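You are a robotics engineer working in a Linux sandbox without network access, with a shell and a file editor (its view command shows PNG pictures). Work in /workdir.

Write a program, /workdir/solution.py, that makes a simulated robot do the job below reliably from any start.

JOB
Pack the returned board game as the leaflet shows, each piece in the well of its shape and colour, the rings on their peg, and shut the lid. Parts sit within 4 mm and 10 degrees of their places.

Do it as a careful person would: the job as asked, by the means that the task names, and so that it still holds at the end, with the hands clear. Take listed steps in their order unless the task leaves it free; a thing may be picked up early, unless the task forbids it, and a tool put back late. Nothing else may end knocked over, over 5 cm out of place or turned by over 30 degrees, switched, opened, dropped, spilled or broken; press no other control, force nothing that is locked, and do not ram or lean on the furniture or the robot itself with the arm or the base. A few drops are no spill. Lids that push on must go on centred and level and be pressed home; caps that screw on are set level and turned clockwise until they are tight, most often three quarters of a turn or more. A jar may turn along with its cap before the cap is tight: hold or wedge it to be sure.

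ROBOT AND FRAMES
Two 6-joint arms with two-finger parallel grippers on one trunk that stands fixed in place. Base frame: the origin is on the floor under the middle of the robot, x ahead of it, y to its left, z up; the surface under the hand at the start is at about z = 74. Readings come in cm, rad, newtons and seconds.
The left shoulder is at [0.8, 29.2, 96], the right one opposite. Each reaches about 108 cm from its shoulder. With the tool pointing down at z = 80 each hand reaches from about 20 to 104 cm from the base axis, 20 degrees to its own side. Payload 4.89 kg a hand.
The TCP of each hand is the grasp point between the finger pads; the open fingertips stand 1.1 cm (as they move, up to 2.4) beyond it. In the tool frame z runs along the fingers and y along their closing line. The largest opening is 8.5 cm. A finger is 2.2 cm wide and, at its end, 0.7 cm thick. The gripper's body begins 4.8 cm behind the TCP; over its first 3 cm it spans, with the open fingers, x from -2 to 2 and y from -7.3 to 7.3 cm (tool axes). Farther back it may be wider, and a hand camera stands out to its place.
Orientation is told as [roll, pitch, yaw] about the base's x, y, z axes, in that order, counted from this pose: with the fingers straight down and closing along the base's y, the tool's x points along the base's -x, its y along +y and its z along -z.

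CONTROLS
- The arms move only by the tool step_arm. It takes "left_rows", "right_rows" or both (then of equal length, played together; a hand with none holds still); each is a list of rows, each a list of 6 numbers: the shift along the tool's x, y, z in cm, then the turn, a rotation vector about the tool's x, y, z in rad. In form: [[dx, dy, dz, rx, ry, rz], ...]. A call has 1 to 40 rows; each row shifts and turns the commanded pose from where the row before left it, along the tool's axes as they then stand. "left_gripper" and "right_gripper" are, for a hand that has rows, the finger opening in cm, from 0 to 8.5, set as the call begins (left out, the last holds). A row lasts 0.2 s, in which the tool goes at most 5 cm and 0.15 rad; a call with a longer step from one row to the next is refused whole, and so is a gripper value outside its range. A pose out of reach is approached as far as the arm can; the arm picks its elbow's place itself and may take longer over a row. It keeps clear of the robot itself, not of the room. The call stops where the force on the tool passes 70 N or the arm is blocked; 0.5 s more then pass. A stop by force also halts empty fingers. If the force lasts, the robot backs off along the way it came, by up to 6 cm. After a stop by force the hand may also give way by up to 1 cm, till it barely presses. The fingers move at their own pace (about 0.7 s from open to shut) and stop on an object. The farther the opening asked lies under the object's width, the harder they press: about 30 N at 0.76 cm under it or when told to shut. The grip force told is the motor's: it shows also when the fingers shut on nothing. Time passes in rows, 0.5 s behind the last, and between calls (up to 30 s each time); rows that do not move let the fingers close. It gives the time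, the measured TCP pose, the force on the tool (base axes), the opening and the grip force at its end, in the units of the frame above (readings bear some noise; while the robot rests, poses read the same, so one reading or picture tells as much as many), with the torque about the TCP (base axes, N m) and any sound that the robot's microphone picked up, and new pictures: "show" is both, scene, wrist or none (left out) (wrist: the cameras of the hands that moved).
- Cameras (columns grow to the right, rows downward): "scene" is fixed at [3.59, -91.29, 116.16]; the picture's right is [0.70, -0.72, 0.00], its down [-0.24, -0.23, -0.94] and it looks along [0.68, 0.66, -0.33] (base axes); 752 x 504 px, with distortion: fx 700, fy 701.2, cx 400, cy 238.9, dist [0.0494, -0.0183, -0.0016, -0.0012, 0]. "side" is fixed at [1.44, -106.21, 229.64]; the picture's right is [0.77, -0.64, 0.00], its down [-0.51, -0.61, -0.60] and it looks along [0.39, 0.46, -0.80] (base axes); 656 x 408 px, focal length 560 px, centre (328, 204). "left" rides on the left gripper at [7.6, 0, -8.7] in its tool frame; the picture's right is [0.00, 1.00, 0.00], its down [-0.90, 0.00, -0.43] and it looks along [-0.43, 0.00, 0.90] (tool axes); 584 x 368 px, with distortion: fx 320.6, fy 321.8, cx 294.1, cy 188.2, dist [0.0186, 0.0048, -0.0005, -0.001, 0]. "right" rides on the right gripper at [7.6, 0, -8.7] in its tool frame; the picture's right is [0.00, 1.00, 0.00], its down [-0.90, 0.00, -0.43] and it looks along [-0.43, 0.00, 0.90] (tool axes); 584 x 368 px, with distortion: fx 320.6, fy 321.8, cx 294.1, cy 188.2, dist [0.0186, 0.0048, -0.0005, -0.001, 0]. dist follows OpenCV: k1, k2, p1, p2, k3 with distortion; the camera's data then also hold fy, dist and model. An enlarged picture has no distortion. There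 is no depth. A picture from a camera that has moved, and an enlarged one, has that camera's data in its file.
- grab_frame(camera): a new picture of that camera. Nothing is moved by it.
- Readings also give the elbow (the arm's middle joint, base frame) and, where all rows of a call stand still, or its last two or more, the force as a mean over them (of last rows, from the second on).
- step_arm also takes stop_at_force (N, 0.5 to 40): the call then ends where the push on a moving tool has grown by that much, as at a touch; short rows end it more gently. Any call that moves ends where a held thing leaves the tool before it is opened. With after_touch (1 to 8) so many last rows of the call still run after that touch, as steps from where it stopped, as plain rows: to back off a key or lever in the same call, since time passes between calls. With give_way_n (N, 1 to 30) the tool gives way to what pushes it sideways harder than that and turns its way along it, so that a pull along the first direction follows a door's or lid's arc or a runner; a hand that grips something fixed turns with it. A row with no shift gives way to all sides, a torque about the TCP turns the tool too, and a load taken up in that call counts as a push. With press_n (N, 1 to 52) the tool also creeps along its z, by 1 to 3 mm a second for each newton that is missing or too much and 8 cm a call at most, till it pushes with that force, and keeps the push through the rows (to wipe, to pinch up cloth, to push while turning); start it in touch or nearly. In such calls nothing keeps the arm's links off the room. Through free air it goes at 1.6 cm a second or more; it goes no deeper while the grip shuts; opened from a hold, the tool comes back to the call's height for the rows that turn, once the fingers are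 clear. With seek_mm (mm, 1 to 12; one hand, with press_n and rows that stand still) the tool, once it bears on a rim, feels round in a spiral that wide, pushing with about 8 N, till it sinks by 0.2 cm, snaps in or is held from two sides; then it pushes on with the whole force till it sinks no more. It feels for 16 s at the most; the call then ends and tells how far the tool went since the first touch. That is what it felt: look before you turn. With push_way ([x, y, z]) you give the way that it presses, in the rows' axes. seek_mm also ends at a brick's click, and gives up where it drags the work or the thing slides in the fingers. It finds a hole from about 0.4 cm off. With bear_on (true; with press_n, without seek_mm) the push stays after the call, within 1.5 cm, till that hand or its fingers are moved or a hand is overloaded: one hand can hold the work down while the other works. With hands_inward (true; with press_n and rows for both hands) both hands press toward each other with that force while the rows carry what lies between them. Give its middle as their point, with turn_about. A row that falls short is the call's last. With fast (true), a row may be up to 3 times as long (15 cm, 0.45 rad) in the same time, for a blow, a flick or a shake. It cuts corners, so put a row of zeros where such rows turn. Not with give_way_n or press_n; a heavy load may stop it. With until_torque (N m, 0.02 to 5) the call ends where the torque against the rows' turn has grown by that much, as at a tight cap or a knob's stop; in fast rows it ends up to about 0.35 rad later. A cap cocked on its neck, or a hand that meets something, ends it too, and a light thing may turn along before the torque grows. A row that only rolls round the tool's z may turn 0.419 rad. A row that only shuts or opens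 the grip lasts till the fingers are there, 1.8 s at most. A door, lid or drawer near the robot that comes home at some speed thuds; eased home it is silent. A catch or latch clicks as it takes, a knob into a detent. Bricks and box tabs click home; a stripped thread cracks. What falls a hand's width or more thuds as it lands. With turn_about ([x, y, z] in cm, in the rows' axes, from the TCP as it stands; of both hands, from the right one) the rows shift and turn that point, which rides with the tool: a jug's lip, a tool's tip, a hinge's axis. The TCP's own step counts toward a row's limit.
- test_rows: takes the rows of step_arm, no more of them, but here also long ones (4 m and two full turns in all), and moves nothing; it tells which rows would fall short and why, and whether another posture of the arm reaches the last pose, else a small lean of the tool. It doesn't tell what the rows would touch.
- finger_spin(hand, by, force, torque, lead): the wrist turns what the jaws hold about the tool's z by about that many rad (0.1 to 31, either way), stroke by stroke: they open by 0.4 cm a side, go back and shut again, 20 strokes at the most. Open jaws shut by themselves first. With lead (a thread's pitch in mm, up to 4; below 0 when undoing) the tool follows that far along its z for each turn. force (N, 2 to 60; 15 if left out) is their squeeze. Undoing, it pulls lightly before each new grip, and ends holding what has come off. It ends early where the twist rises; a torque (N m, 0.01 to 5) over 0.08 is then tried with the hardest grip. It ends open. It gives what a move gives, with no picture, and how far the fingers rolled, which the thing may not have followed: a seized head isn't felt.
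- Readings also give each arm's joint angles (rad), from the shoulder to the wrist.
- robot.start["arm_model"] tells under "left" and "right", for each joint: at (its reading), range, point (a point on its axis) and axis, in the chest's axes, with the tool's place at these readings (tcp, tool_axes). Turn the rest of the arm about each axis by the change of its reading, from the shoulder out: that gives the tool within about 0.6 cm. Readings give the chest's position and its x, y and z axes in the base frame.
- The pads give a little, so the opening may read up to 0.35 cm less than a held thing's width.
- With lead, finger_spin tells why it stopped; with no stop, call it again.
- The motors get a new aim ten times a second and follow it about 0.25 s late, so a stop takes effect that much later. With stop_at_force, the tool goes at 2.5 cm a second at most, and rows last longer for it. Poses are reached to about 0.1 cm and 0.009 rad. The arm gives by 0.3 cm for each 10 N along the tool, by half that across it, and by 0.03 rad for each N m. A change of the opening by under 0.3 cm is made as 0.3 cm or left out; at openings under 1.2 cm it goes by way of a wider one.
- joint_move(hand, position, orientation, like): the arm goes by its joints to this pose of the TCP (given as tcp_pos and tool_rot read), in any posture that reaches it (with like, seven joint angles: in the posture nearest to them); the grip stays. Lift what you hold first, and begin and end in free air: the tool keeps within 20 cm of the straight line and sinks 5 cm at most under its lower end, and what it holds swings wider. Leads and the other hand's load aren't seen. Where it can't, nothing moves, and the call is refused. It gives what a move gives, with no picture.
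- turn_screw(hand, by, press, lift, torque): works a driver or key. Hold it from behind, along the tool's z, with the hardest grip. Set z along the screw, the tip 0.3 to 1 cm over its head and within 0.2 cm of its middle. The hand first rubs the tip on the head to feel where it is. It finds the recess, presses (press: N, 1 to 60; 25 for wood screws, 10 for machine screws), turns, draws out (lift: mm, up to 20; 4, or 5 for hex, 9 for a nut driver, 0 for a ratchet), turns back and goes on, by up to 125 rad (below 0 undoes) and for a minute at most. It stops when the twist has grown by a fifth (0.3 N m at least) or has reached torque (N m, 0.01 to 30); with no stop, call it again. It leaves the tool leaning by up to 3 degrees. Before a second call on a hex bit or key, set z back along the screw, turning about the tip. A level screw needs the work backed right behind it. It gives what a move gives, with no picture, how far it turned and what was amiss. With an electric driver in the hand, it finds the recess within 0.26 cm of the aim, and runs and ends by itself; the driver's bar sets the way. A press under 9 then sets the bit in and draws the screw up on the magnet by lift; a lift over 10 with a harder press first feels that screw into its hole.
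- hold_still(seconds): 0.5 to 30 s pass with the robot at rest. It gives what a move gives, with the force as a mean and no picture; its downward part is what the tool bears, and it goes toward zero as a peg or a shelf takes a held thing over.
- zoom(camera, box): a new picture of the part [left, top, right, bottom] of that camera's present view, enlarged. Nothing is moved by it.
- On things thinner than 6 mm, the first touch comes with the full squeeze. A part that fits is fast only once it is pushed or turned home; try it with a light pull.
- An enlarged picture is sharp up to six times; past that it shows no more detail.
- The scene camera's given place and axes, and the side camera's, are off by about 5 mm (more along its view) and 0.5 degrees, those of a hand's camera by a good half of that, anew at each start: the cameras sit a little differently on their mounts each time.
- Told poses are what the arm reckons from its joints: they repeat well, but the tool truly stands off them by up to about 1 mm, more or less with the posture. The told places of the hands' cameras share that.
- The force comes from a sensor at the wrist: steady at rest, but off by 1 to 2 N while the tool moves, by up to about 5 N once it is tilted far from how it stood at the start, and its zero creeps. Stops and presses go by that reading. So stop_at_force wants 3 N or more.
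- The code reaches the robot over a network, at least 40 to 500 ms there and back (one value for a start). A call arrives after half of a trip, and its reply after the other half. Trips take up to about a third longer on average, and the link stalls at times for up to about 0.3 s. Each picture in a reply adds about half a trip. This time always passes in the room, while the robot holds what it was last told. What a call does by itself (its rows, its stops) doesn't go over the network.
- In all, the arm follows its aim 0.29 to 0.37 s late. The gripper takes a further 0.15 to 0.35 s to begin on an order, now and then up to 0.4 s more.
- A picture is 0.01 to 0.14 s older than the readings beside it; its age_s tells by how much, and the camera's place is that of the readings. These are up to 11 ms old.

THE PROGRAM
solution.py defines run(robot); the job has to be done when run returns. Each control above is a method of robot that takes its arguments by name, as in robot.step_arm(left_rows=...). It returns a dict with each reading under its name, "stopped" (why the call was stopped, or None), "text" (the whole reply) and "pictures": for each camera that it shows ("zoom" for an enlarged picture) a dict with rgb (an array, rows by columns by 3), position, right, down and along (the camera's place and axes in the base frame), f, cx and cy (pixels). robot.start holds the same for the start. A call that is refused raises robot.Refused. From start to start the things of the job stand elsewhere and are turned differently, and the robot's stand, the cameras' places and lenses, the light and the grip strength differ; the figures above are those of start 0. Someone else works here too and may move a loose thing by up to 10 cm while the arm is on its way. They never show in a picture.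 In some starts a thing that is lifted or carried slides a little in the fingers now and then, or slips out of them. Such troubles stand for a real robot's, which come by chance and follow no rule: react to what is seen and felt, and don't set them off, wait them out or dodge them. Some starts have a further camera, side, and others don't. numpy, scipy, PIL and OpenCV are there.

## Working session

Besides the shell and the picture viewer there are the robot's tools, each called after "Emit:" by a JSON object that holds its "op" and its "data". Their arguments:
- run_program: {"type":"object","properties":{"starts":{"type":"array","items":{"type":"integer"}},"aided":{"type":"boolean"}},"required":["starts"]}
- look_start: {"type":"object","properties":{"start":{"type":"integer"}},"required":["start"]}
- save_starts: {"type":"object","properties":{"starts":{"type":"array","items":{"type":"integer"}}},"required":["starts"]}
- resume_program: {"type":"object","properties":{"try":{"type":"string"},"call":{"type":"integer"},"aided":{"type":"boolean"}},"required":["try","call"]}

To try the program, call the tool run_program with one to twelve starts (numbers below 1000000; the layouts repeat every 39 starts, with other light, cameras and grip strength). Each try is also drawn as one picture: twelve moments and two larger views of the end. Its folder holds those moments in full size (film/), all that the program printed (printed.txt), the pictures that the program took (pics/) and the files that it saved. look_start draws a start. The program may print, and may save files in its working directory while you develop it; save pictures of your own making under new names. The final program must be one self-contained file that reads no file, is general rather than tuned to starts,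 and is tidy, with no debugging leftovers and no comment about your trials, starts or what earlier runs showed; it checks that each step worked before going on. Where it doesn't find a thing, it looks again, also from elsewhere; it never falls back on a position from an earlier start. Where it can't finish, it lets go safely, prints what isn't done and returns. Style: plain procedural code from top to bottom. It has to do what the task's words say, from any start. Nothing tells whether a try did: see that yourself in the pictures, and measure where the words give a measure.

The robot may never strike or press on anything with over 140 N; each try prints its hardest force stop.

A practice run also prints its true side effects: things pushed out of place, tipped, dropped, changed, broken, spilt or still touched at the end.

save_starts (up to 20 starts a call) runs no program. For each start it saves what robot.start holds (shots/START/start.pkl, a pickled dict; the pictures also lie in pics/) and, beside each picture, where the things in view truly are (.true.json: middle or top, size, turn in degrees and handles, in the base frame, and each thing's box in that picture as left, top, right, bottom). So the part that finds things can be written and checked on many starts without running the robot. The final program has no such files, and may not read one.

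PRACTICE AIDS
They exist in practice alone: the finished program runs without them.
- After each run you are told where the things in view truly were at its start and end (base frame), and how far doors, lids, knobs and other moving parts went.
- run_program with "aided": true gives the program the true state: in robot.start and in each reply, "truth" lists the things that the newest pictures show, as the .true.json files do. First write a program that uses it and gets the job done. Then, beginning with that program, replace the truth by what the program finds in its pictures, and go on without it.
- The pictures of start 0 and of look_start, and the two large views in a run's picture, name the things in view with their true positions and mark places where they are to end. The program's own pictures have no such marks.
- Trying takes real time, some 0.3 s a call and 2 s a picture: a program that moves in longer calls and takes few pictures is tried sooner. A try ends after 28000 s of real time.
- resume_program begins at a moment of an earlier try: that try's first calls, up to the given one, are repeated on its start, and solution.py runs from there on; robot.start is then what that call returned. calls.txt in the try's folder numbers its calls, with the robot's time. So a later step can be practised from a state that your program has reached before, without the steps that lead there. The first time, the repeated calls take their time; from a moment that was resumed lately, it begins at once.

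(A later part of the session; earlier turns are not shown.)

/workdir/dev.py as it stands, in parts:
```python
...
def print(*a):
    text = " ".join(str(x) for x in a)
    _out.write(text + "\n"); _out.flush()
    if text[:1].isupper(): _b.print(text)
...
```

Emit:
{"op": "run_program", "data": {"starts": [120,121,122,123,124,125,126,127,128,129,130,131]}}

```text
start 120: the program ran to its end; ended at 1770 s after 585 calls; force stops 0; side effects: none; picture: runs/041_start120/film.png
truly, at the start (base frame, cm): wooden game case middle [77.7, -13.3, 76.2], turned -94.0 degrees; purple card pack middle [76.5, 10.2, 76.1], turned -23.0 degrees; teal card pack middle [59.0, -24.0, 76.1], turned 104.0 degrees; white die middle [79.5, 14.7, 74.9], turned -88.0 degrees; white die middle [59.0, 22.5, 74.9], turned -171.0 degrees; red boat middle [85.9, 17.6, 75.3], turned 9.0 degrees; blue boat middle [92.0, -57.6, 75.3], turned -36.0 degrees; green boat middle [61.3, 9.1, 75.3], turned -29.0 degrees; yellow boat middle [104.0, -27.7, 75.3], turned 143.0 degrees; island tile middle [64.8, 16.7, 74.9], turned -36.0 degrees; island tile middle [88.3, -40.6, 74.9], turned -117.0 degrees; island tile middle [90.0, 26.4, 74.9], turned -85.0 degrees; life ring middle [72.8, 18.5, 74.5], turned -10.0 degrees; life ring middle [76.4, 26.1, 74.5], turned -123.0 degrees; life ring middle [81.2, -41.1, 74.5], turned -26.0 degrees; sand timer middle [60.9, -5.0, 76.2], turned 135.0 degrees
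truly, at the end (base frame, cm): wooden game case middle [77.6, -13.4, 76.2], turned -93.0 degrees; purple card pack middle [71.1, -1.9, 76.7], turned -93.0 degrees; teal card pack middle [70.6, -10.7, 76.7], turned 87.0 degrees; white die middle [69.8, -24.3, 75.5], turned -94.0 degrees; white die middle [70.2, -18.6, 75.5], turned 177.0 degrees; red boat middle [76.1, -1.8, 75.9], turned -94.0 degrees; blue boat middle [75.7, -9.4, 75.9], turned -94.0 degrees; green boat middle [75.2, -17.0, 75.9], turned -94.0 degrees; yellow boat middle [74.7, -24.7, 75.9], turned -93.0 degrees; island tile middle [81.1, -1.8, 75.5], turned -34.0 degrees; island tile middle [80.8, -8.4, 75.5], turned -94.0 degrees; island tile middle [80.3, -14.9, 75.5], turned -93.0 degrees; life ring middle [81.0, -25.2, 76.1], turned -18.0 degrees; life ring middle [81.0, -25.2, 77.1], turned -125.0 degrees; life ring middle [81.0, -25.2, 75.1], turned -30.0 degrees; sand timer middle [80.0, -20.0, 76.8], turned 147.0 degrees
The green island slipped out of the fingers.

start 121: the program ran to its end; ended at 1288 s after 459 calls; force stops 0; side effects: none; picture: runs/041_start121/film.png
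truly, at the start (base frame, cm): wooden game case middle [73.5, -5.7, 76.2], turned -91.0 degrees; purple card pack middle [55.4, 39.2, 76.1], turned -128.0 degrees; teal card pack middle [74.7, -29.8, 76.1], turned 0.0 degrees; white die middle [64.3, 33.1, 74.9], turned -120.0 degrees; white die middle [63.2, 40.8, 74.9], turned 53.0 degrees; red boat middle [62.7, 22.2, 75.3], turned -110.0 degrees; blue boat middle [62.9, -45.4, 75.3], turned -110.0 degrees; green boat middle [55.7, -10.1, 75.3], turned -165.0 degrees; yellow boat middle [88.9, -36.8, 75.3], turned 62.0 degrees; island tile middle [74.3, 22.2, 74.9], turned -29.0 degrees; island tile middle [73.1, -36.4, 74.9], turned -103.0 degrees; island tile middle [70.1, 15.8, 74.9], turned -92.0 degrees; life ring middle [85.3, 25.8, 74.5], turned -145.0 degrees; life ring middle [55.7, 12.0, 74.5], turned 117.0 degrees; life ring middle [59.5, -35.9, 74.5], turned -132.0 degrees; sand timer middle [94.0, -22.5, 76.2], turned 62.0 degrees
truly, at the end (base frame, cm): wooden game case middle [73.5, -5.8, 76.2], turned -91.0 degrees; purple card pack middle [66.5, 5.4, 76.7], turned -91.0 degrees; teal card pack middle [66.4, -3.4, 76.7], turned 89.0 degrees; white die middle [66.2, -11.4, 75.5], turned -92.0 degrees; white die middle [66.0, -17.0, 75.5], turned 88.0 degrees; red boat middle [71.6, 5.8, 75.9], turned -91.0 degrees; blue boat middle [71.4, -1.8, 75.9], turned -92.0 degrees; green boat middle [71.2, -9.5, 75.9], turned -91.0 degrees; yellow boat middle [71.0, -17.3, 75.9], turned -91.0 degrees; island tile middle [76.4, -0.6, 75.5], turned -31.0 degrees; island tile middle [76.3, -7.2, 75.5], turned -92.0 degrees; island tile middle [76.6, 6.0, 75.5], turned -91.0 degrees; life ring middle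 [77.2, -17.5, 77.1], turned -160.0 degrees; life ring middle [77.2, -17.4, 76.1], turned 115.0 degrees; life ring middle [77.3, -17.4, 75.1], turned -135.0 degrees; sand timer middle [76.2, -12.3, 76.8], turned 89.0 degrees

start 122: the program ran to its end; ended at 1185 s after 463 calls; force stops 0; side effects: none; picture: runs/041_start122/film.png
truly, at the start (base frame, cm): wooden game case middle [73.9, -5.6, 76.2], turned -84.0 degrees; purple card pack middle [66.2, 45.0, 76.1], turned 155.0 degrees; teal card pack middle [58.3, -37.2, 76.1], turned 124.0 degrees; white die middle [73.8, 26.5, 74.9], turned 62.0 degrees; white die middle [87.9, 39.2, 74.9], turned -145.0 degrees; red boat middle [66.2, 15.6, 75.3], turned -24.0 degrees; blue boat middle [66.6, -35.8, 75.3], turned -162.0 degrees; green boat middle [59.0, 22.8, 75.3], turned 153.0 degrees; yellow boat middle [90.4, -32.0, 75.3], turned -130.0 degrees; island tile middle [79.8, 33.7, 74.9], turned -64.0 degrees; island tile middle [56.1, -4.3, 74.9], turned 80.0 degrees; island tile middle [63.1, 31.4, 74.9], turned 114.0 degrees; life ring middle [57.0, 9.0, 74.5], turned 152.0 degrees; life ring middle [83.0, 16.8, 74.5], turned 157.0 degrees; life ring middle [71.9, -41.3, 74.5], turned 16.0 degrees; sand timer middle [81.5, -34.9, 76.2], turned -18.0 degrees
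truly, at the end (base frame, cm): wooden game case middle [73.9, -5.6, 76.2], turned -84.0 degrees; purple card pack middle [65.5, 4.5, 76.7], turned 97.0 degrees; teal card pack middle [66.5, -4.3, 76.7], turned 96.0 degrees; white die middle [67.3, -12.3, 75.5], turned 96.0 degrees; white die middle [68.0, -17.9, 75.5], turned -173.0 degrees; red boat middle [70.3, 5.5, 75.9], turned -84.0 degrees; blue boat middle [71.3, -2.1, 75.9], turned -83.0 degrees; green boat middle [72.0, -9.7, 75.9], turned -83.0 degrees; yellow boat middle [73.0, -17.4, 75.9], turned -84.0 degrees; island tile middle [76.1, -0.2, 75.5], turned -84.0 degrees; island tile middle [75.3, 6.4, 75.5], turned 96.0 degrees; island tile middle [76.8, -6.7, 75.5], turned 96.0 degrees; life ring middle [79.2, -16.6, 76.1], turned 158.0 degrees; life ring middle [79.1, -16.7, 77.1], turned 180.0 degrees; life ring middle [79.2, -16.7, 75.1], turned 22.0 degrees; sand timer middle [77.4, -11.6, 76.8], turned -24.0 degrees

start 123: the program ran to its end; ended at 1261 s after 461 calls; force stops 0; side effects: none; picture: runs/041_start123/film.png
truly, at the start (base frame, cm): wooden game case middle [75.2, 6.2, 76.2], turned -93.0 degrees; purple card pack middle [56.4, 16.5, 76.1], turned -50.0 degrees; teal card pack middle [62.3, -24.6, 76.1], turned -80.0 degrees; white die middle [60.1, 22.3, 74.9], turned 94.0 degrees; white die middle [63.1, 41.9, 74.9], turned 27.0 degrees; red boat middle [77.1, 50.0, 75.3], turned 27.0 degrees; blue boat middle [54.0, -27.4, 75.3], turned -124.0 degrees; green boat middle [82.1, 35.3, 75.3], turned -15.0 degrees; yellow boat middle [91.0, -29.0, 75.3], turned 92.0 degrees; island tile middle [57.4, 57.8, 74.9], turned -141.0 degrees;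 island tile middle [58.8, 5.0, 74.9], turned -158.0 degrees; island tile middle [71.3, 28.9, 74.9], turned 69.0 degrees; life ring middle [61.8, 29.0, 74.5], turned -62.0 degrees; life ring middle [68.4, 44.4, 74.5], turned 122.0 degrees; life ring middle [59.4, -15.0, 74.5], turned 132.0 degrees; sand timer middle [64.0, -33.6, 76.2], turned -92.0 degrees
truly, at the end (base frame, cm): wooden game case middle [75.2, 6.2, 76.2], turned -93.0 degrees; purple card pack middle [68.6, 17.5, 76.7], turned -93.0 degrees; teal card pack middle [68.1, 8.7, 76.7], turned -93.0 degrees; white die middle [67.7, 0.7, 75.5], turned 87.0 degrees; white die middle [67.5, -5.0, 75.5], turned -3.0 degrees; red boat middle [73.6, 17.7, 75.9], turned -93.0 degrees; blue boat middle [73.1, 10.1, 75.9], turned -93.0 degrees; green boat middle [72.8, 2.4, 75.9], turned -93.0 degrees; yellow boat middle [72.5, -5.3, 75.9], turned -93.0 degrees; island tile middle [77.9, 4.7, 75.5], turned -152.0 degrees; island tile middle [78.2, 11.2, 75.5], turned -153.0 degrees; island tile middle [78.5, 17.8, 75.5], turned 87.0 degrees; life ring middle [78.6, -5.6, 76.1], turned -64.0 degrees; life ring middle [78.7, -5.7, 77.1], turned 133.0 degrees; life ring middle [78.7, -5.6, 75.1], turned 131.0 degrees; sand timer middle [77.7, -0.4, 76.8], turned -92.0 degrees

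start 124: the program ran to its end; ended at 1483 s after 576 calls; force stops 0; side effects: none; picture: runs/041_start124/film.png
truly, at the start (base frame, cm): wooden game case middle [73.1, -5.1, 76.2], turned -89.0 degrees; purple card pack middle [75.2, 32.9, 76.1], turned 137.0 degrees; teal card pack middle [67.9, -51.3, 76.1], turned -28.0 degrees; white die middle [79.8, 15.7, 74.9], turned 88.0 degrees; white die middle [76.9, 25.1, 74.9], turned -149.0 degrees; red boat middle [62.4, 17.9, 75.3], turned -8.0 degrees; blue boat middle [57.3, -43.6, 75.3], turned 63.0 degrees; green boat middle [62.9, 26.0, 75.3], turned 123.0 degrees; yellow boat middle [76.3, -43.7, 75.3], turned 164.0 degrees; island tile middle [71.1, 20.1, 74.9], turned 20.0 degrees; island tile middle [63.6, -28.7, 74.9], turned -126.0 degrees; island tile middle [78.8, 42.4, 74.9], turned -92.0 degrees; life ring middle [55.5, 36.4, 74.5], turned 128.0 degrees; life ring middle [90.8, 7.1, 74.5], turned 1.0 degrees; life ring middle [92.9, -20.0, 74.5], turned -172.0 degrees; sand timer middle [56.6, -28.4, 76.2], turned 99.0 degrees
truly, at the end (base frame, cm): wooden game case middle [67.9, -7.5, 76.2], turned -85.0 degrees; purple card pack middle [59.7, 2.8, 76.7], turned 96.0 degrees; teal card pack middle [60.6, -6.0, 76.7], turned -85.0 degrees; white die middle [61.8, -19.6, 75.5], turned 95.0 degrees; white die middle [61.3, -13.9, 75.5], turned -175.0 degrees; red boat middle [64.8, 3.8, 75.9], turned -85.0 degrees; blue boat middle [65.5, -3.9, 75.9], turned -85.0 degrees; green boat middle [66.1, -11.5, 75.9], turned -85.0 degrees; yellow boat middle [66.8, -19.2, 75.9], turned -85.0 degrees; island tile middle [69.7, 4.6, 75.5], turned 35.0 degrees;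 island tile middle [70.3, -2.0, 75.5], turned -145.0 degrees; island tile middle [70.9, -8.6, 75.5], turned -85.0 degrees; life ring middle [73.0, -18.6, 75.1], turned 149.0 degrees; life ring middle [72.9, -18.7, 77.1], turned 8.0 degrees; life ring middle [72.9, -18.6, 76.1], turned -131.0 degrees; sand timer middle [71.4, -13.6, 76.8], turned 95.0 degrees

start 125: the program ran to its end; ended at 1199 s after 446 calls; force stops 0; side effects: none; picture: runs/041_start125/film.png
truly, at the start (base frame, cm): wooden game case middle [81.2, -6.0, 76.2], turned -90.0 degrees; purple card pack middle [63.1, 16.3, 76.1], turned 63.0 degrees; teal card pack middle [88.2, -48.2, 76.1], turned -167.0 degrees; white die middle [78.8, 46.0, 74.9], turned -134.0 degrees; white die middle [86.1, 17.5, 74.9], turned -63.0 degrees; red boat middle [74.1, 24.9, 75.3], turned 20.0 degrees; blue boat middle [90.8, -28.0, 75.3], turned -126.0 degrees; green boat middle [69.7, 32.6, 75.3], turned -88.0 degrees; yellow boat middle [95.0, -44.5, 75.3], turned -111.0 degrees; island tile middle [72.9, 17.9, 74.9], turned 34.0 degrees; island tile middle [66.1, -30.2, 74.9], turned -112.0 degrees; island tile middle [82.0, 39.0, 74.9], turned -18.0 degrees; life ring middle [92.2, 20.4, 74.5], turned -11.0 degrees; life ring middle [80.8, 16.7, 74.5], turned 77.0 degrees; life ring middle [93.1, -35.5, 74.5], turned 63.0 degrees; sand timer middle [86.8, -41.2, 76.2], turned -81.0 degrees
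truly, at the end (base frame, cm): wooden game case middle [81.2, -6.0, 76.2], turned -90.0 degrees; purple card pack middle [74.0, 4.9, 76.7], turned 91.0 degrees; teal card pack middle [74.0, -3.9, 76.7], turned -90.0 degrees; white die middle [74.1, -17.6, 75.5], turned -179.0 degrees; white die middle [74.0, -11.9, 75.5], turned -90.0 degrees; red boat middle [78.9, 5.5, 75.9], turned -89.0 degrees; blue boat middle [78.9, -2.2, 75.9], turned -90.0 degrees; green boat middle [79.0, -9.9, 75.9], turned -90.0 degrees; yellow boat middle [79.1, -17.6, 75.9], turned -90.0 degrees; island tile middle [83.9, 5.7, 75.5], turned 31.0 degrees; island tile middle [84.0, -0.8, 75.5], turned -90.0 degrees; island tile middle [84.0, -7.5, 75.5], turned -30.0 degrees; life ring middle [85.3, -17.6, 77.1], turned -12.0 degrees; life ring middle [85.3, -17.6, 76.1], turned 107.0 degrees; life ring middle [85.2, -17.7, 75.1], turned 64.0 degrees; sand timer middle [84.0, -12.4, 76.8], turned -89.0 degrees

start 126: the program ran to its end; ended at 1356 s after 502 calls; force stops 0; side effects: none; picture: runs/041_start126/film.png
truly, at the start (base frame, cm): wooden game case middle [79.1, -3.8, 76.2], turned -175.0 degrees; purple card pack middle [71.6, 32.7, 76.1], turned 28.0 degrees; teal card pack middle [68.6, -40.6, 76.1], turned 106.0 degrees; white die middle [74.8, 21.3, 74.9], turned 61.0 degrees; white die middle [84.7, 11.6, 74.9], turned -159.0 degrees; red boat middle [85.1, 35.6, 75.3], turned -86.0 degrees; blue boat middle [60.9, -46.1, 75.3], turned 151.0 degrees; green boat middle [59.2, 16.9, 75.3], turned -146.0 degrees; yellow boat middle [85.7, -40.7, 75.3], turned 149.0 degrees; island tile middle [69.1, 15.8, 74.9], turned -26.0 degrees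; island tile middle [74.2, -30.7, 74.9], turned -176.0 degrees; island tile middle [57.3, 46.6, 74.9], turned 173.0 degrees; life ring middle [61.4, 28.5, 74.5], turned -37.0 degrees; life ring middle [90.4, 20.5, 74.5], turned 80.0 degrees; life ring middle [83.8, -59.8, 74.5], turned 16.0 degrees; sand timer middle [76.2, -51.3, 76.2], turned 118.0 degrees
truly, at the end (base frame, cm): wooden game case middle [79.1, -3.8, 76.2], turned -175.0 degrees; purple card pack middle [89.5, 4.4, 76.7], turned 5.0 degrees; teal card pack middle [80.7, 3.6, 76.7], turned -175.0 degrees; white die middle [72.7, 2.9, 75.5], turned 95.0 degrees; white die middle [67.0, 2.5, 75.5], turned -175.0 degrees; red boat middle [90.4, -0.7, 75.9], turned -175.0 degrees; blue boat middle [82.8, -1.3, 75.9], turned -175.0 degrees; green boat middle [75.1, -1.9, 75.9], turned -175.0 degrees; yellow boat middle [67.5, -2.5, 75.9], turned -175.0 degrees; island tile middle [91.1, -5.6, 75.5], turned 5.0 degrees; island tile middle [78.0, -6.8, 75.5], turned 5.0 degrees; island tile middle [84.6, -6.1, 75.5], turned -175.0 degrees; life ring middle [68.0, -8.8, 75.1], turned -49.0 degrees; life ring middle [67.9, -8.7, 76.1], turned 82.0 degrees; life ring middle [67.9, -8.8, 77.1], turned 20.0 degrees; sand timer middle [73.0, -7.1, 76.8], turned 125.0 degrees

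start 127: the program ran to its end; ended at 1210 s after 454 calls; force stops 0; side effects: none; picture: runs/041_start127/film.png
truly, at the start (base frame, cm): wooden game case middle [75.7, 3.9, 76.2], turned -90.0 degrees; purple card pack middle [82.3, 36.5, 76.1], turned -19.0 degrees; teal card pack middle [94.1, -33.1, 76.1], turned -78.0 degrees; white die middle [72.1, 35.6, 74.9], turned 116.0 degrees; white die middle [82.2, 56.0, 74.9], turned 33.0 degrees; red boat middle [86.3, 45.4, 75.3], turned 98.0 degrees; blue boat middle [82.4, -16.7, 75.3], turned -171.0 degrees; green boat middle [75.1, 50.3, 75.3], turned 77.0 degrees; yellow boat middle [79.0, -26.5, 75.3], turned 56.0 degrees; island tile middle [64.1, 43.3, 74.9], turned 90.0 degrees; island tile middle [55.5, -12.1, 74.9], turned 91.0 degrees; island tile middle [77.3, 29.4, 74.9], turned -74.0 degrees; life ring middle [62.4, 31.0, 74.5], turned 101.0 degrees; life ring middle [55.2, 22.5, 74.5], turned -47.0 degrees; life ring middle [63.9, -29.5, 74.5], turned 95.0 degrees; sand timer middle [73.6, -30.8, 76.2], turned -6.0 degrees
truly, at the end (base frame, cm): wooden game case middle [75.7, 3.9, 76.2], turned -90.0 degrees; purple card pack middle [68.5, 14.9, 76.7], turned -90.0 degrees; teal card pack middle [68.5, 6.1, 76.7], turned -90.0 degrees; white die middle [68.6, -7.6, 75.5], turned 90.0 degrees; white die middle [68.5, -1.8, 75.5], turned 0.0 degrees; red boat middle [73.5, 15.5, 75.9], turned -90.0 degrees; blue boat middle [73.5, 7.8, 75.9], turned -90.0 degrees; green boat middle [73.5, 0.1, 75.9], turned -91.0 degrees; yellow boat middle [73.5, -7.7, 75.9], turned -90.0 degrees; island tile middle [78.5, 2.5, 75.5], turned 90.0 degrees; island tile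 middle [78.5, 9.1, 75.5], turned 90.0 degrees; island tile middle [78.4, 15.7, 75.5], turned -90.0 degrees; life ring middle [79.8, -7.7, 77.1], turned 39.0 degrees; life ring middle [79.8, -7.7, 76.1], turned -45.0 degrees; life ring middle [79.7, -7.6, 75.1], turned 95.0 degrees; sand timer middle [78.5, -2.5, 76.8], turned -30.0 degrees

start 128: the program ran to its end; ended at 1707 s after 605 calls; force stops 0; side effects: none; picture: runs/041_start128/film.png
truly, at the start (base frame, cm): wooden game case middle [91.0, -12.8, 76.2], turned 175.0 degrees; purple card pack middle [92.0, 4.8, 76.1], turned -100.0 degrees; teal card pack middle [82.6, -59.5, 76.1], turned 145.0 degrees; white die middle [65.6, -9.6, 74.9], turned 91.0 degrees; white die middle [75.7, 2.6, 74.9], turned -100.0 degrees; red boat middle [68.2, -3.2, 75.3], turned 157.0 degrees; blue boat middle [84.7, -43.0, 75.3], turned -81.0 degrees; green boat middle [88.9, 12.4, 75.3], turned -9.0 degrees; yellow boat middle [95.1, -55.2, 75.3], turned -80.0 degrees; island tile middle [83.3, 40.2, 74.9], turned 49.0 degrees; island tile middle [103.2, -32.5, 74.9], turned -148.0 degrees; island tile middle [80.2, 18.8, 74.9], turned 27.0 degrees; life ring middle [67.7, 8.7, 74.5], turned 1.0 degrees; life ring middle [71.8, 14.5, 74.5], turned 10.0 degrees; life ring middle [89.8, -64.2, 74.5], turned -24.0 degrees; sand timer middle [83.8, -51.0, 76.2], turned -107.0 degrees
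truly, at the end (base frame, cm): wooden game case middle [87.6, -15.2, 76.2], turned -165.0 degrees; purple card pack middle [96.3, -5.5, 76.7], turned -165.0 degrees; teal card pack middle [87.8, -7.8, 76.7], turned -165.0 degrees; white die middle [74.5, -11.3, 75.5], turned 105.0 degrees; white die middle [80.0, -9.9, 75.5], turned -75.0 degrees; red boat middle [98.1, -10.1, 75.9], turned -165.0 degrees; blue boat middle [90.7, -12.1, 75.9], turned -165.0 degrees; green boat middle [83.2, -14.1, 75.9], turned -165.0 degrees; yellow boat middle [75.9, -16.1, 75.9], turned -164.0 degrees; island tile middle [86.9, -18.3, 75.5], turned -45.0 degrees; island tile middle [99.7, -14.8, 75.5], turned -104.0 degrees; island tile middle [93.4, -16.5, 75.5], turned -45.0 degrees; life ring middle [77.4, -22.1, 75.1], turned 1.0 degrees; life ring middle [77.4, -22.2, 76.1], turned 11.0 degrees; life ring middle [77.5, -22.1, 77.1], turned -24.0 degrees; sand timer middle [82.2, -19.6, 76.8], turned -105.0 degrees

start 129: the program ran to its end; ended at 1319 s after 456 calls; force stops 0; side effects: none; picture: runs/041_start129/film.png
truly, at the start (base frame, cm): wooden game case middle [76.5, 0.0, 76.2], turned -90.0 degrees; purple card pack middle [66.3, 35.5, 76.1], turned 167.0 degrees; teal card pack middle [65.7, -34.6, 76.1], turned 146.0 degrees; white die middle [65.7, 20.4, 74.9], turned 148.0 degrees; white die middle [72.6, 49.4, 74.9], turned -105.0 degrees; red boat middle [83.1, 33.5, 75.3], turned 126.0 degrees; blue boat middle [88.1, -25.6, 75.3], turned 78.0 degrees; green boat middle [73.2, 38.7, 75.3], turned -91.0 degrees; yellow boat middle [78.6, -45.4, 75.3], turned 19.0 degrees; island tile middle [66.8, 29.7, 74.9], turned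 0.0 degrees; island tile middle [73.7, -27.1, 74.9], turned 63.0 degrees; island tile middle [81.5, 45.9, 74.9], turned 37.0 degrees; life ring middle [93.6, 37.5, 74.5], turned -60.0 degrees; life ring middle [74.4, 24.0, 74.5], turned 149.0 degrees; life ring middle [93.3, -36.6, 74.5], turned 17.0 degrees; sand timer middle [94.1, -30.9, 76.2], turned -36.0 degrees
truly, at the end (base frame, cm): wooden game case middle [76.5, 0.0, 76.2], turned -90.0 degrees; purple card pack middle [69.3, 11.0, 76.7], turned 90.0 degrees; teal card pack middle [69.3, 2.2, 76.7], turned 90.0 degrees; white die middle [69.4, -5.8, 75.5], turned -180.0 degrees; white die middle [69.3, -11.5, 75.5], turned -90.0 degrees; red boat middle [74.4, 11.6, 75.9], turned -90.0 degrees; blue boat middle [74.3, 3.8, 75.9], turned -90.0 degrees; green boat middle [74.3, -3.9, 75.9], turned -90.0 degrees; yellow boat middle [74.3, -11.5, 75.9], turned -90.0 degrees; island tile middle [79.3, 11.7, 75.5], turned -30.0 degrees; island tile middle [79.3, -1.4, 75.5], turned 30.0 degrees; island tile middle [79.3, 5.1, 75.5], turned 30.0 degrees; life ring middle [80.5, -11.6, 77.1], turned -62.0 degrees; life ring middle [80.4, -11.6, 76.1], turned 134.0 degrees; life ring middle [80.5, -11.7, 75.1], turned 15.0 degrees; sand timer middle [79.4, -6.4, 76.8], turned -30.0 degrees

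start 130: the program ran to its end; ended at 1032 s after 429 calls; force stops 0; side effects: none; picture: runs/041_start130/film.png
truly, at the start (base frame, cm): wooden game case middle [75.4, -5.5, 76.2], turned -95.0 degrees; purple card pack middle [74.0, 46.5, 76.1], turned -152.0 degrees; teal card pack middle [60.6, -49.4, 76.1], turned -112.0 degrees; white die middle [74.4, 25.6, 74.9], turned -160.0 degrees; white die middle [88.9, 40.9, 74.9], turned -173.0 degrees; red boat middle [56.2, 30.2, 75.3], turned -103.0 degrees; blue boat middle [57.2, -18.4, 75.3], turned 65.0 degrees; green boat middle [69.0, 18.0, 75.3], turned 9.0 degrees; yellow boat middle [92.4, -32.2, 75.3], turned 152.0 degrees; island tile middle [68.8, 28.5, 74.9], turned -24.0 degrees; island tile middle [66.1, -40.5, 74.9], turned -175.0 degrees; island tile middle [79.0, 33.8, 74.9], turned -84.0 degrees; life ring middle [82.4, 25.5, 74.5], turned 19.0 degrees; life ring middle [66.5, 42.8, 74.5], turned 65.0 degrees; life ring middle [56.0, -35.9, 74.5], turned -174.0 degrees; sand timer middle [79.9, -33.6, 76.2], turned -141.0 degrees
truly, at the end (base frame, cm): wooden game case middle [75.4, -5.5, 76.2], turned -95.0 degrees; purple card pack middle [69.2, 6.1, 76.7], turned -94.0 degrees; teal card pack middle [68.4, -2.7, 76.7], turned -95.0 degrees; white die middle [67.8, -10.7, 75.5], turned 176.0 degrees; white die middle [67.4, -16.3, 75.5], turned 175.0 degrees; red boat middle [74.1, 6.1, 75.9], turned -95.0 degrees; blue boat middle [73.5, -1.6, 75.9], turned -95.0 degrees; green boat middle [72.9, -9.2, 75.9], turned -95.0 degrees; yellow boat middle [72.3, -16.8, 75.9], turned -95.0 degrees; island tile middle [79.3, 6.0, 75.5], turned -35.0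 degrees; island tile middle [78.7, -0.6, 75.5], turned -95.0 degrees; life ring middle [78.5, -17.5, 76.1], turned -4.0 degrees; life ring middle [78.5, -17.4, 77.1], turned 59.0 degrees; life ring middle [78.5, -17.4, 75.1], turned 172.0 degrees; sand timer middle [77.7, -12.1, 76.8], turned -154.0 degrees; red beacon middle [83.9, 5.6, 76.7], turned 72.0 degrees

start 131: the program ran to its end; ended at 1232 s after 485 calls; force stops 0; side effects: none; picture: runs/041_start131/film.png
truly, at the start (base frame, cm): wooden game case middle [75.6, 8.0, 76.2], turned -98.0 degrees; purple card pack middle [82.5, 32.2, 76.1], turned 52.0 degrees; teal card pack middle [69.2, -24.2, 76.1], turned 166.0 degrees; white die middle [81.4, 38.5, 74.9], turned 22.0 degrees; white die middle [71.6, 43.3, 74.9], turned 125.0 degrees; red boat middle [70.3, 53.7, 75.3], turned -31.0 degrees; blue boat middle [58.7, -17.2, 75.3], turned -98.0 degrees; green boat middle [64.2, 41.3, 75.3], turned 75.0 degrees; yellow boat middle [74.3, -36.6, 75.3], turned 176.0 degrees; island tile middle [55.7, 12.1, 74.9], turned 77.0 degrees; island tile middle [68.1, -15.8, 74.9], turned -58.0 degrees; island tile middle [74.1, 30.6, 74.9], turned 145.0 degrees; life ring middle [63.8, 31.2, 74.5], turned 7.0 degrees; life ring middle [63.7, 48.8, 74.5], turned 20.0 degrees; life ring middle [94.6, -16.8, 74.5], turned -149.0 degrees; sand timer middle [59.1, -37.3, 76.2], turned -45.0 degrees
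truly, at the end (base frame, cm): wooden game case middle [75.6, 8.0, 76.2], turned -98.0 degrees; purple card pack middle [70.0, 19.9, 76.7], turned 82.0 degrees; teal card pack middle [68.7, 11.2, 76.7], turned 82.0 degrees; white die middle [66.9, -2.4, 75.5], turned -8.0 degrees; white die middle [67.7, 3.3, 75.5], turned 82.0 degrees; red boat middle [75.1, 19.7, 75.9], turned -98.0 degrees; blue boat middle [74.0, 12.0, 75.9], turned -98.0 degrees; green boat middle [72.9, 4.5, 75.9], turned -98.0 degrees; yellow boat middle [71.8, -3.1, 75.9], turned -98.0 degrees; island tile middle [79.1, 12.8, 75.5], turned 82.0 degrees; island tile middle [78.2, 6.2, 75.5], turned -39.0 degrees; island tile middle [80.1, 19.3, 75.5], turned 142.0 degrees; life ring middle [77.9, -4.0, 76.1], turned 29.0 degrees; life ring middle [77.9, -4.0, 77.1], turned 12.0 degrees; life ring middle [78.0, -4.0, 75.1], turned -142.0 degrees; sand timer middle [77.4, 1.3, 76.8], turned -38.0 degrees
```

```bash
cd /workdir && OMP_NUM_THREADS=1 python3 meas.py 041; python3 - <<'EOF'
import cv2,numpy as np
ims=[cv2.imread(f'/workdir/runs/041_start{s}/film.png') for s in range(120,132)]
print(ims[0].shape)
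ims=[cv2.resize(i[600:1000,0:640],(480,300)) for i in ims]
cv2.imwrite('/workdir/v/b.png',np.vstack([np.hstack(ims[k:k+3]) for k in range(0,12,3)]))
EOF
cat meas.py
```

```text
041_start120 case 0.98 | worst off 2.0 mm (black sand timer) | worst turn 7.8 deg (black sand timer) | least edges 0.68 (black sand timer) | beacons 0.8mm/2 0.7mm/2 1.3mm/5 0.5mm/1
041_start121 case 1.00 | worst off 1.1 mm (red beacon) | worst turn 2.5 deg (black sand timer) | least edges 0.73 (black sand timer) | beacons 1.1mm/1 0.4mm/1 0.7mm/1 0.7mm/1
041_start122 case 0.95 | worst off 1.9 mm (green boat) | worst turn 2.5 deg (purple card pack) | least edges 0.85 (red boat) | beacons 1.1mm/1 0.9mm/1 1.5mm/2 0.5mm/1
041_start123 case 1.00 | worst off 2.5 mm (green boat) | worst turn 3.7 deg (green beacon) | least edges 0.85 (black sand timer) | beacons 1.2mm/4 1.4mm/1 1.6mm/4 1.5mm/2
041_start124 case 0.99 | worst off 1.6 mm (black sand timer) | worst turn 2.9 deg (white die) | least edges 0.74 (black sand timer) | beacons 0.8mm/0 0.3mm/1 0.5mm/1 0.9mm/1
041_start125 case 0.97 | worst off 1.8 mm (black sand timer) | worst turn 7.3 deg (black sand timer) | least edges 0.53 (black sand timer) | beacons 0.6mm/1 0.5mm/1 0.3mm/1 0.5mm/1
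041_start126 case 0.80 | worst off 6.1 mm (orange ring) | worst turn 10.4 deg (orange ring) | least edges 0.37 (red beacon) | beacons 3.4mm/3 3.7mm/5 5.3mm/3 6.0mm/1
041_start127 case 1.00 | worst off 1.1 mm (red boat) | worst turn 1.9 deg (red boat) | least edges 0.62 (black sand timer) | beacons 0.4mm/0 0.7mm/1 0.8mm/0 0.5mm/0
041_start128 case 0.96 | worst off 2.4 mm (black sand timer) | worst turn 8.6 deg (black sand timer) | least edges 0.64 (black sand timer) | beacons 1.4mm/2 0.7mm/2 0.7mm/3 1.0mm/1
041_start129 case 1.00 | worst off 3.3 mm (black sand timer) | worst turn 10.2 deg (black sand timer) | least edges 0.67 (black sand timer) | beacons 1.0mm/1 0.6mm/1 1.0mm/1 0.9mm/0
041_start130 case 1.00 | worst off 2.8 mm (black sand timer) | worst turn 7.5 deg (black sand timer) | least edges 0.72 (black sand timer) | beacons 1.2mm/1 1.0mm/0 1.2mm/1 0.9mm/1
041_start131 case 1.00 | worst off 2.1 mm (black sand timer) | worst turn 6.1 deg (black sand timer) | least edges 0.71 (black sand timer) | beacons 0.9mm/0 1.3mm/2 1.4mm/1 0.7mm/0
(1000, 1280, 3)
# measure every piece of a final-build run in its last pictures of the open case
exec(open('pv.py').read())
import builtins,io,contextlib
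ims=[]
for d in sorted(glob.glob(f'runs/{sys.argv[1]}_*'),key=lambda d:int(d.split('start')[1])):
    d=os.path.basename(d)
    with contextlib.redirect_stdout(io.StringIO()):
        S=psurvey(d); seat_all(PLACES)
        V=[pview(e) for e in list(S.values())[-4:-1]]
        for v in V: follow_case(v)
        if state['case lost']:
            find_case(V); seat_all(PLACES)
        T,_,sup=refine(V,state['case'],case_marks,ON_TABLE,(0.5,0.3,0.2,0.12)); move_case(T)
    rows=[]
    for p in state['pieces']:
        if p['kind']=='ring' and p['place'] is not PLACES[11]: continue
        F,s=fit_piece(V,p,(0.25,0.25,0.25,0.1,0.1,0.1)); mid=SHAPES[p['kind']]['middle']
        E=inv(p['pose'])@aligned(p['kind'],F,p['pose'])
        rows.append((norm(apply(E,mid)-mid)*10,np.degrees(norm(turn_of(E))),s,p['colour']+' '+p['kind']))
    w=lambda k,f=max:f(rows,key=lambda r:r[k])
    print(d,f"case {sup:.2f} | worst off {w(0)[0]:.1f} mm ({w(0)[3]}) | worst turn {w(1)[1]:.1f} deg ({w(1)[3]}) | least edges {w(2,min)[2]:.2f} ({w(2,min)[3]}) | beacons",' '.join(f'{r[0]:.1f}mm/{r[1]:.0f}' for r in rows[-4:]),flush=True)
    top=prism(rectangle(38,28),2)
    v=max(V,key=lambda v:in_sight(v,apply(state['case'],[p['pose'][:3,3]+3*UP for p in PLACES]),lid_bodies()).sum()+unit(camera(v)[:3,3]-state['case'][:3,3])[2])
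    H=cv2.getPerspectiveTransform(np.float32(project(v,apply(state['case'],top))),np.float32([[0,420],[570,420],[570,0],[0,0]]))
    im=cv2.warpPerspective(bgr(v),H,(570,420),flags=cv2.INTER_CUBIC); cv2.putText(im,d[9:],(5,25),0,0.9,(0,0,255),2); ims.append(im)
mont(ims,'v/a.png',3,520)
```

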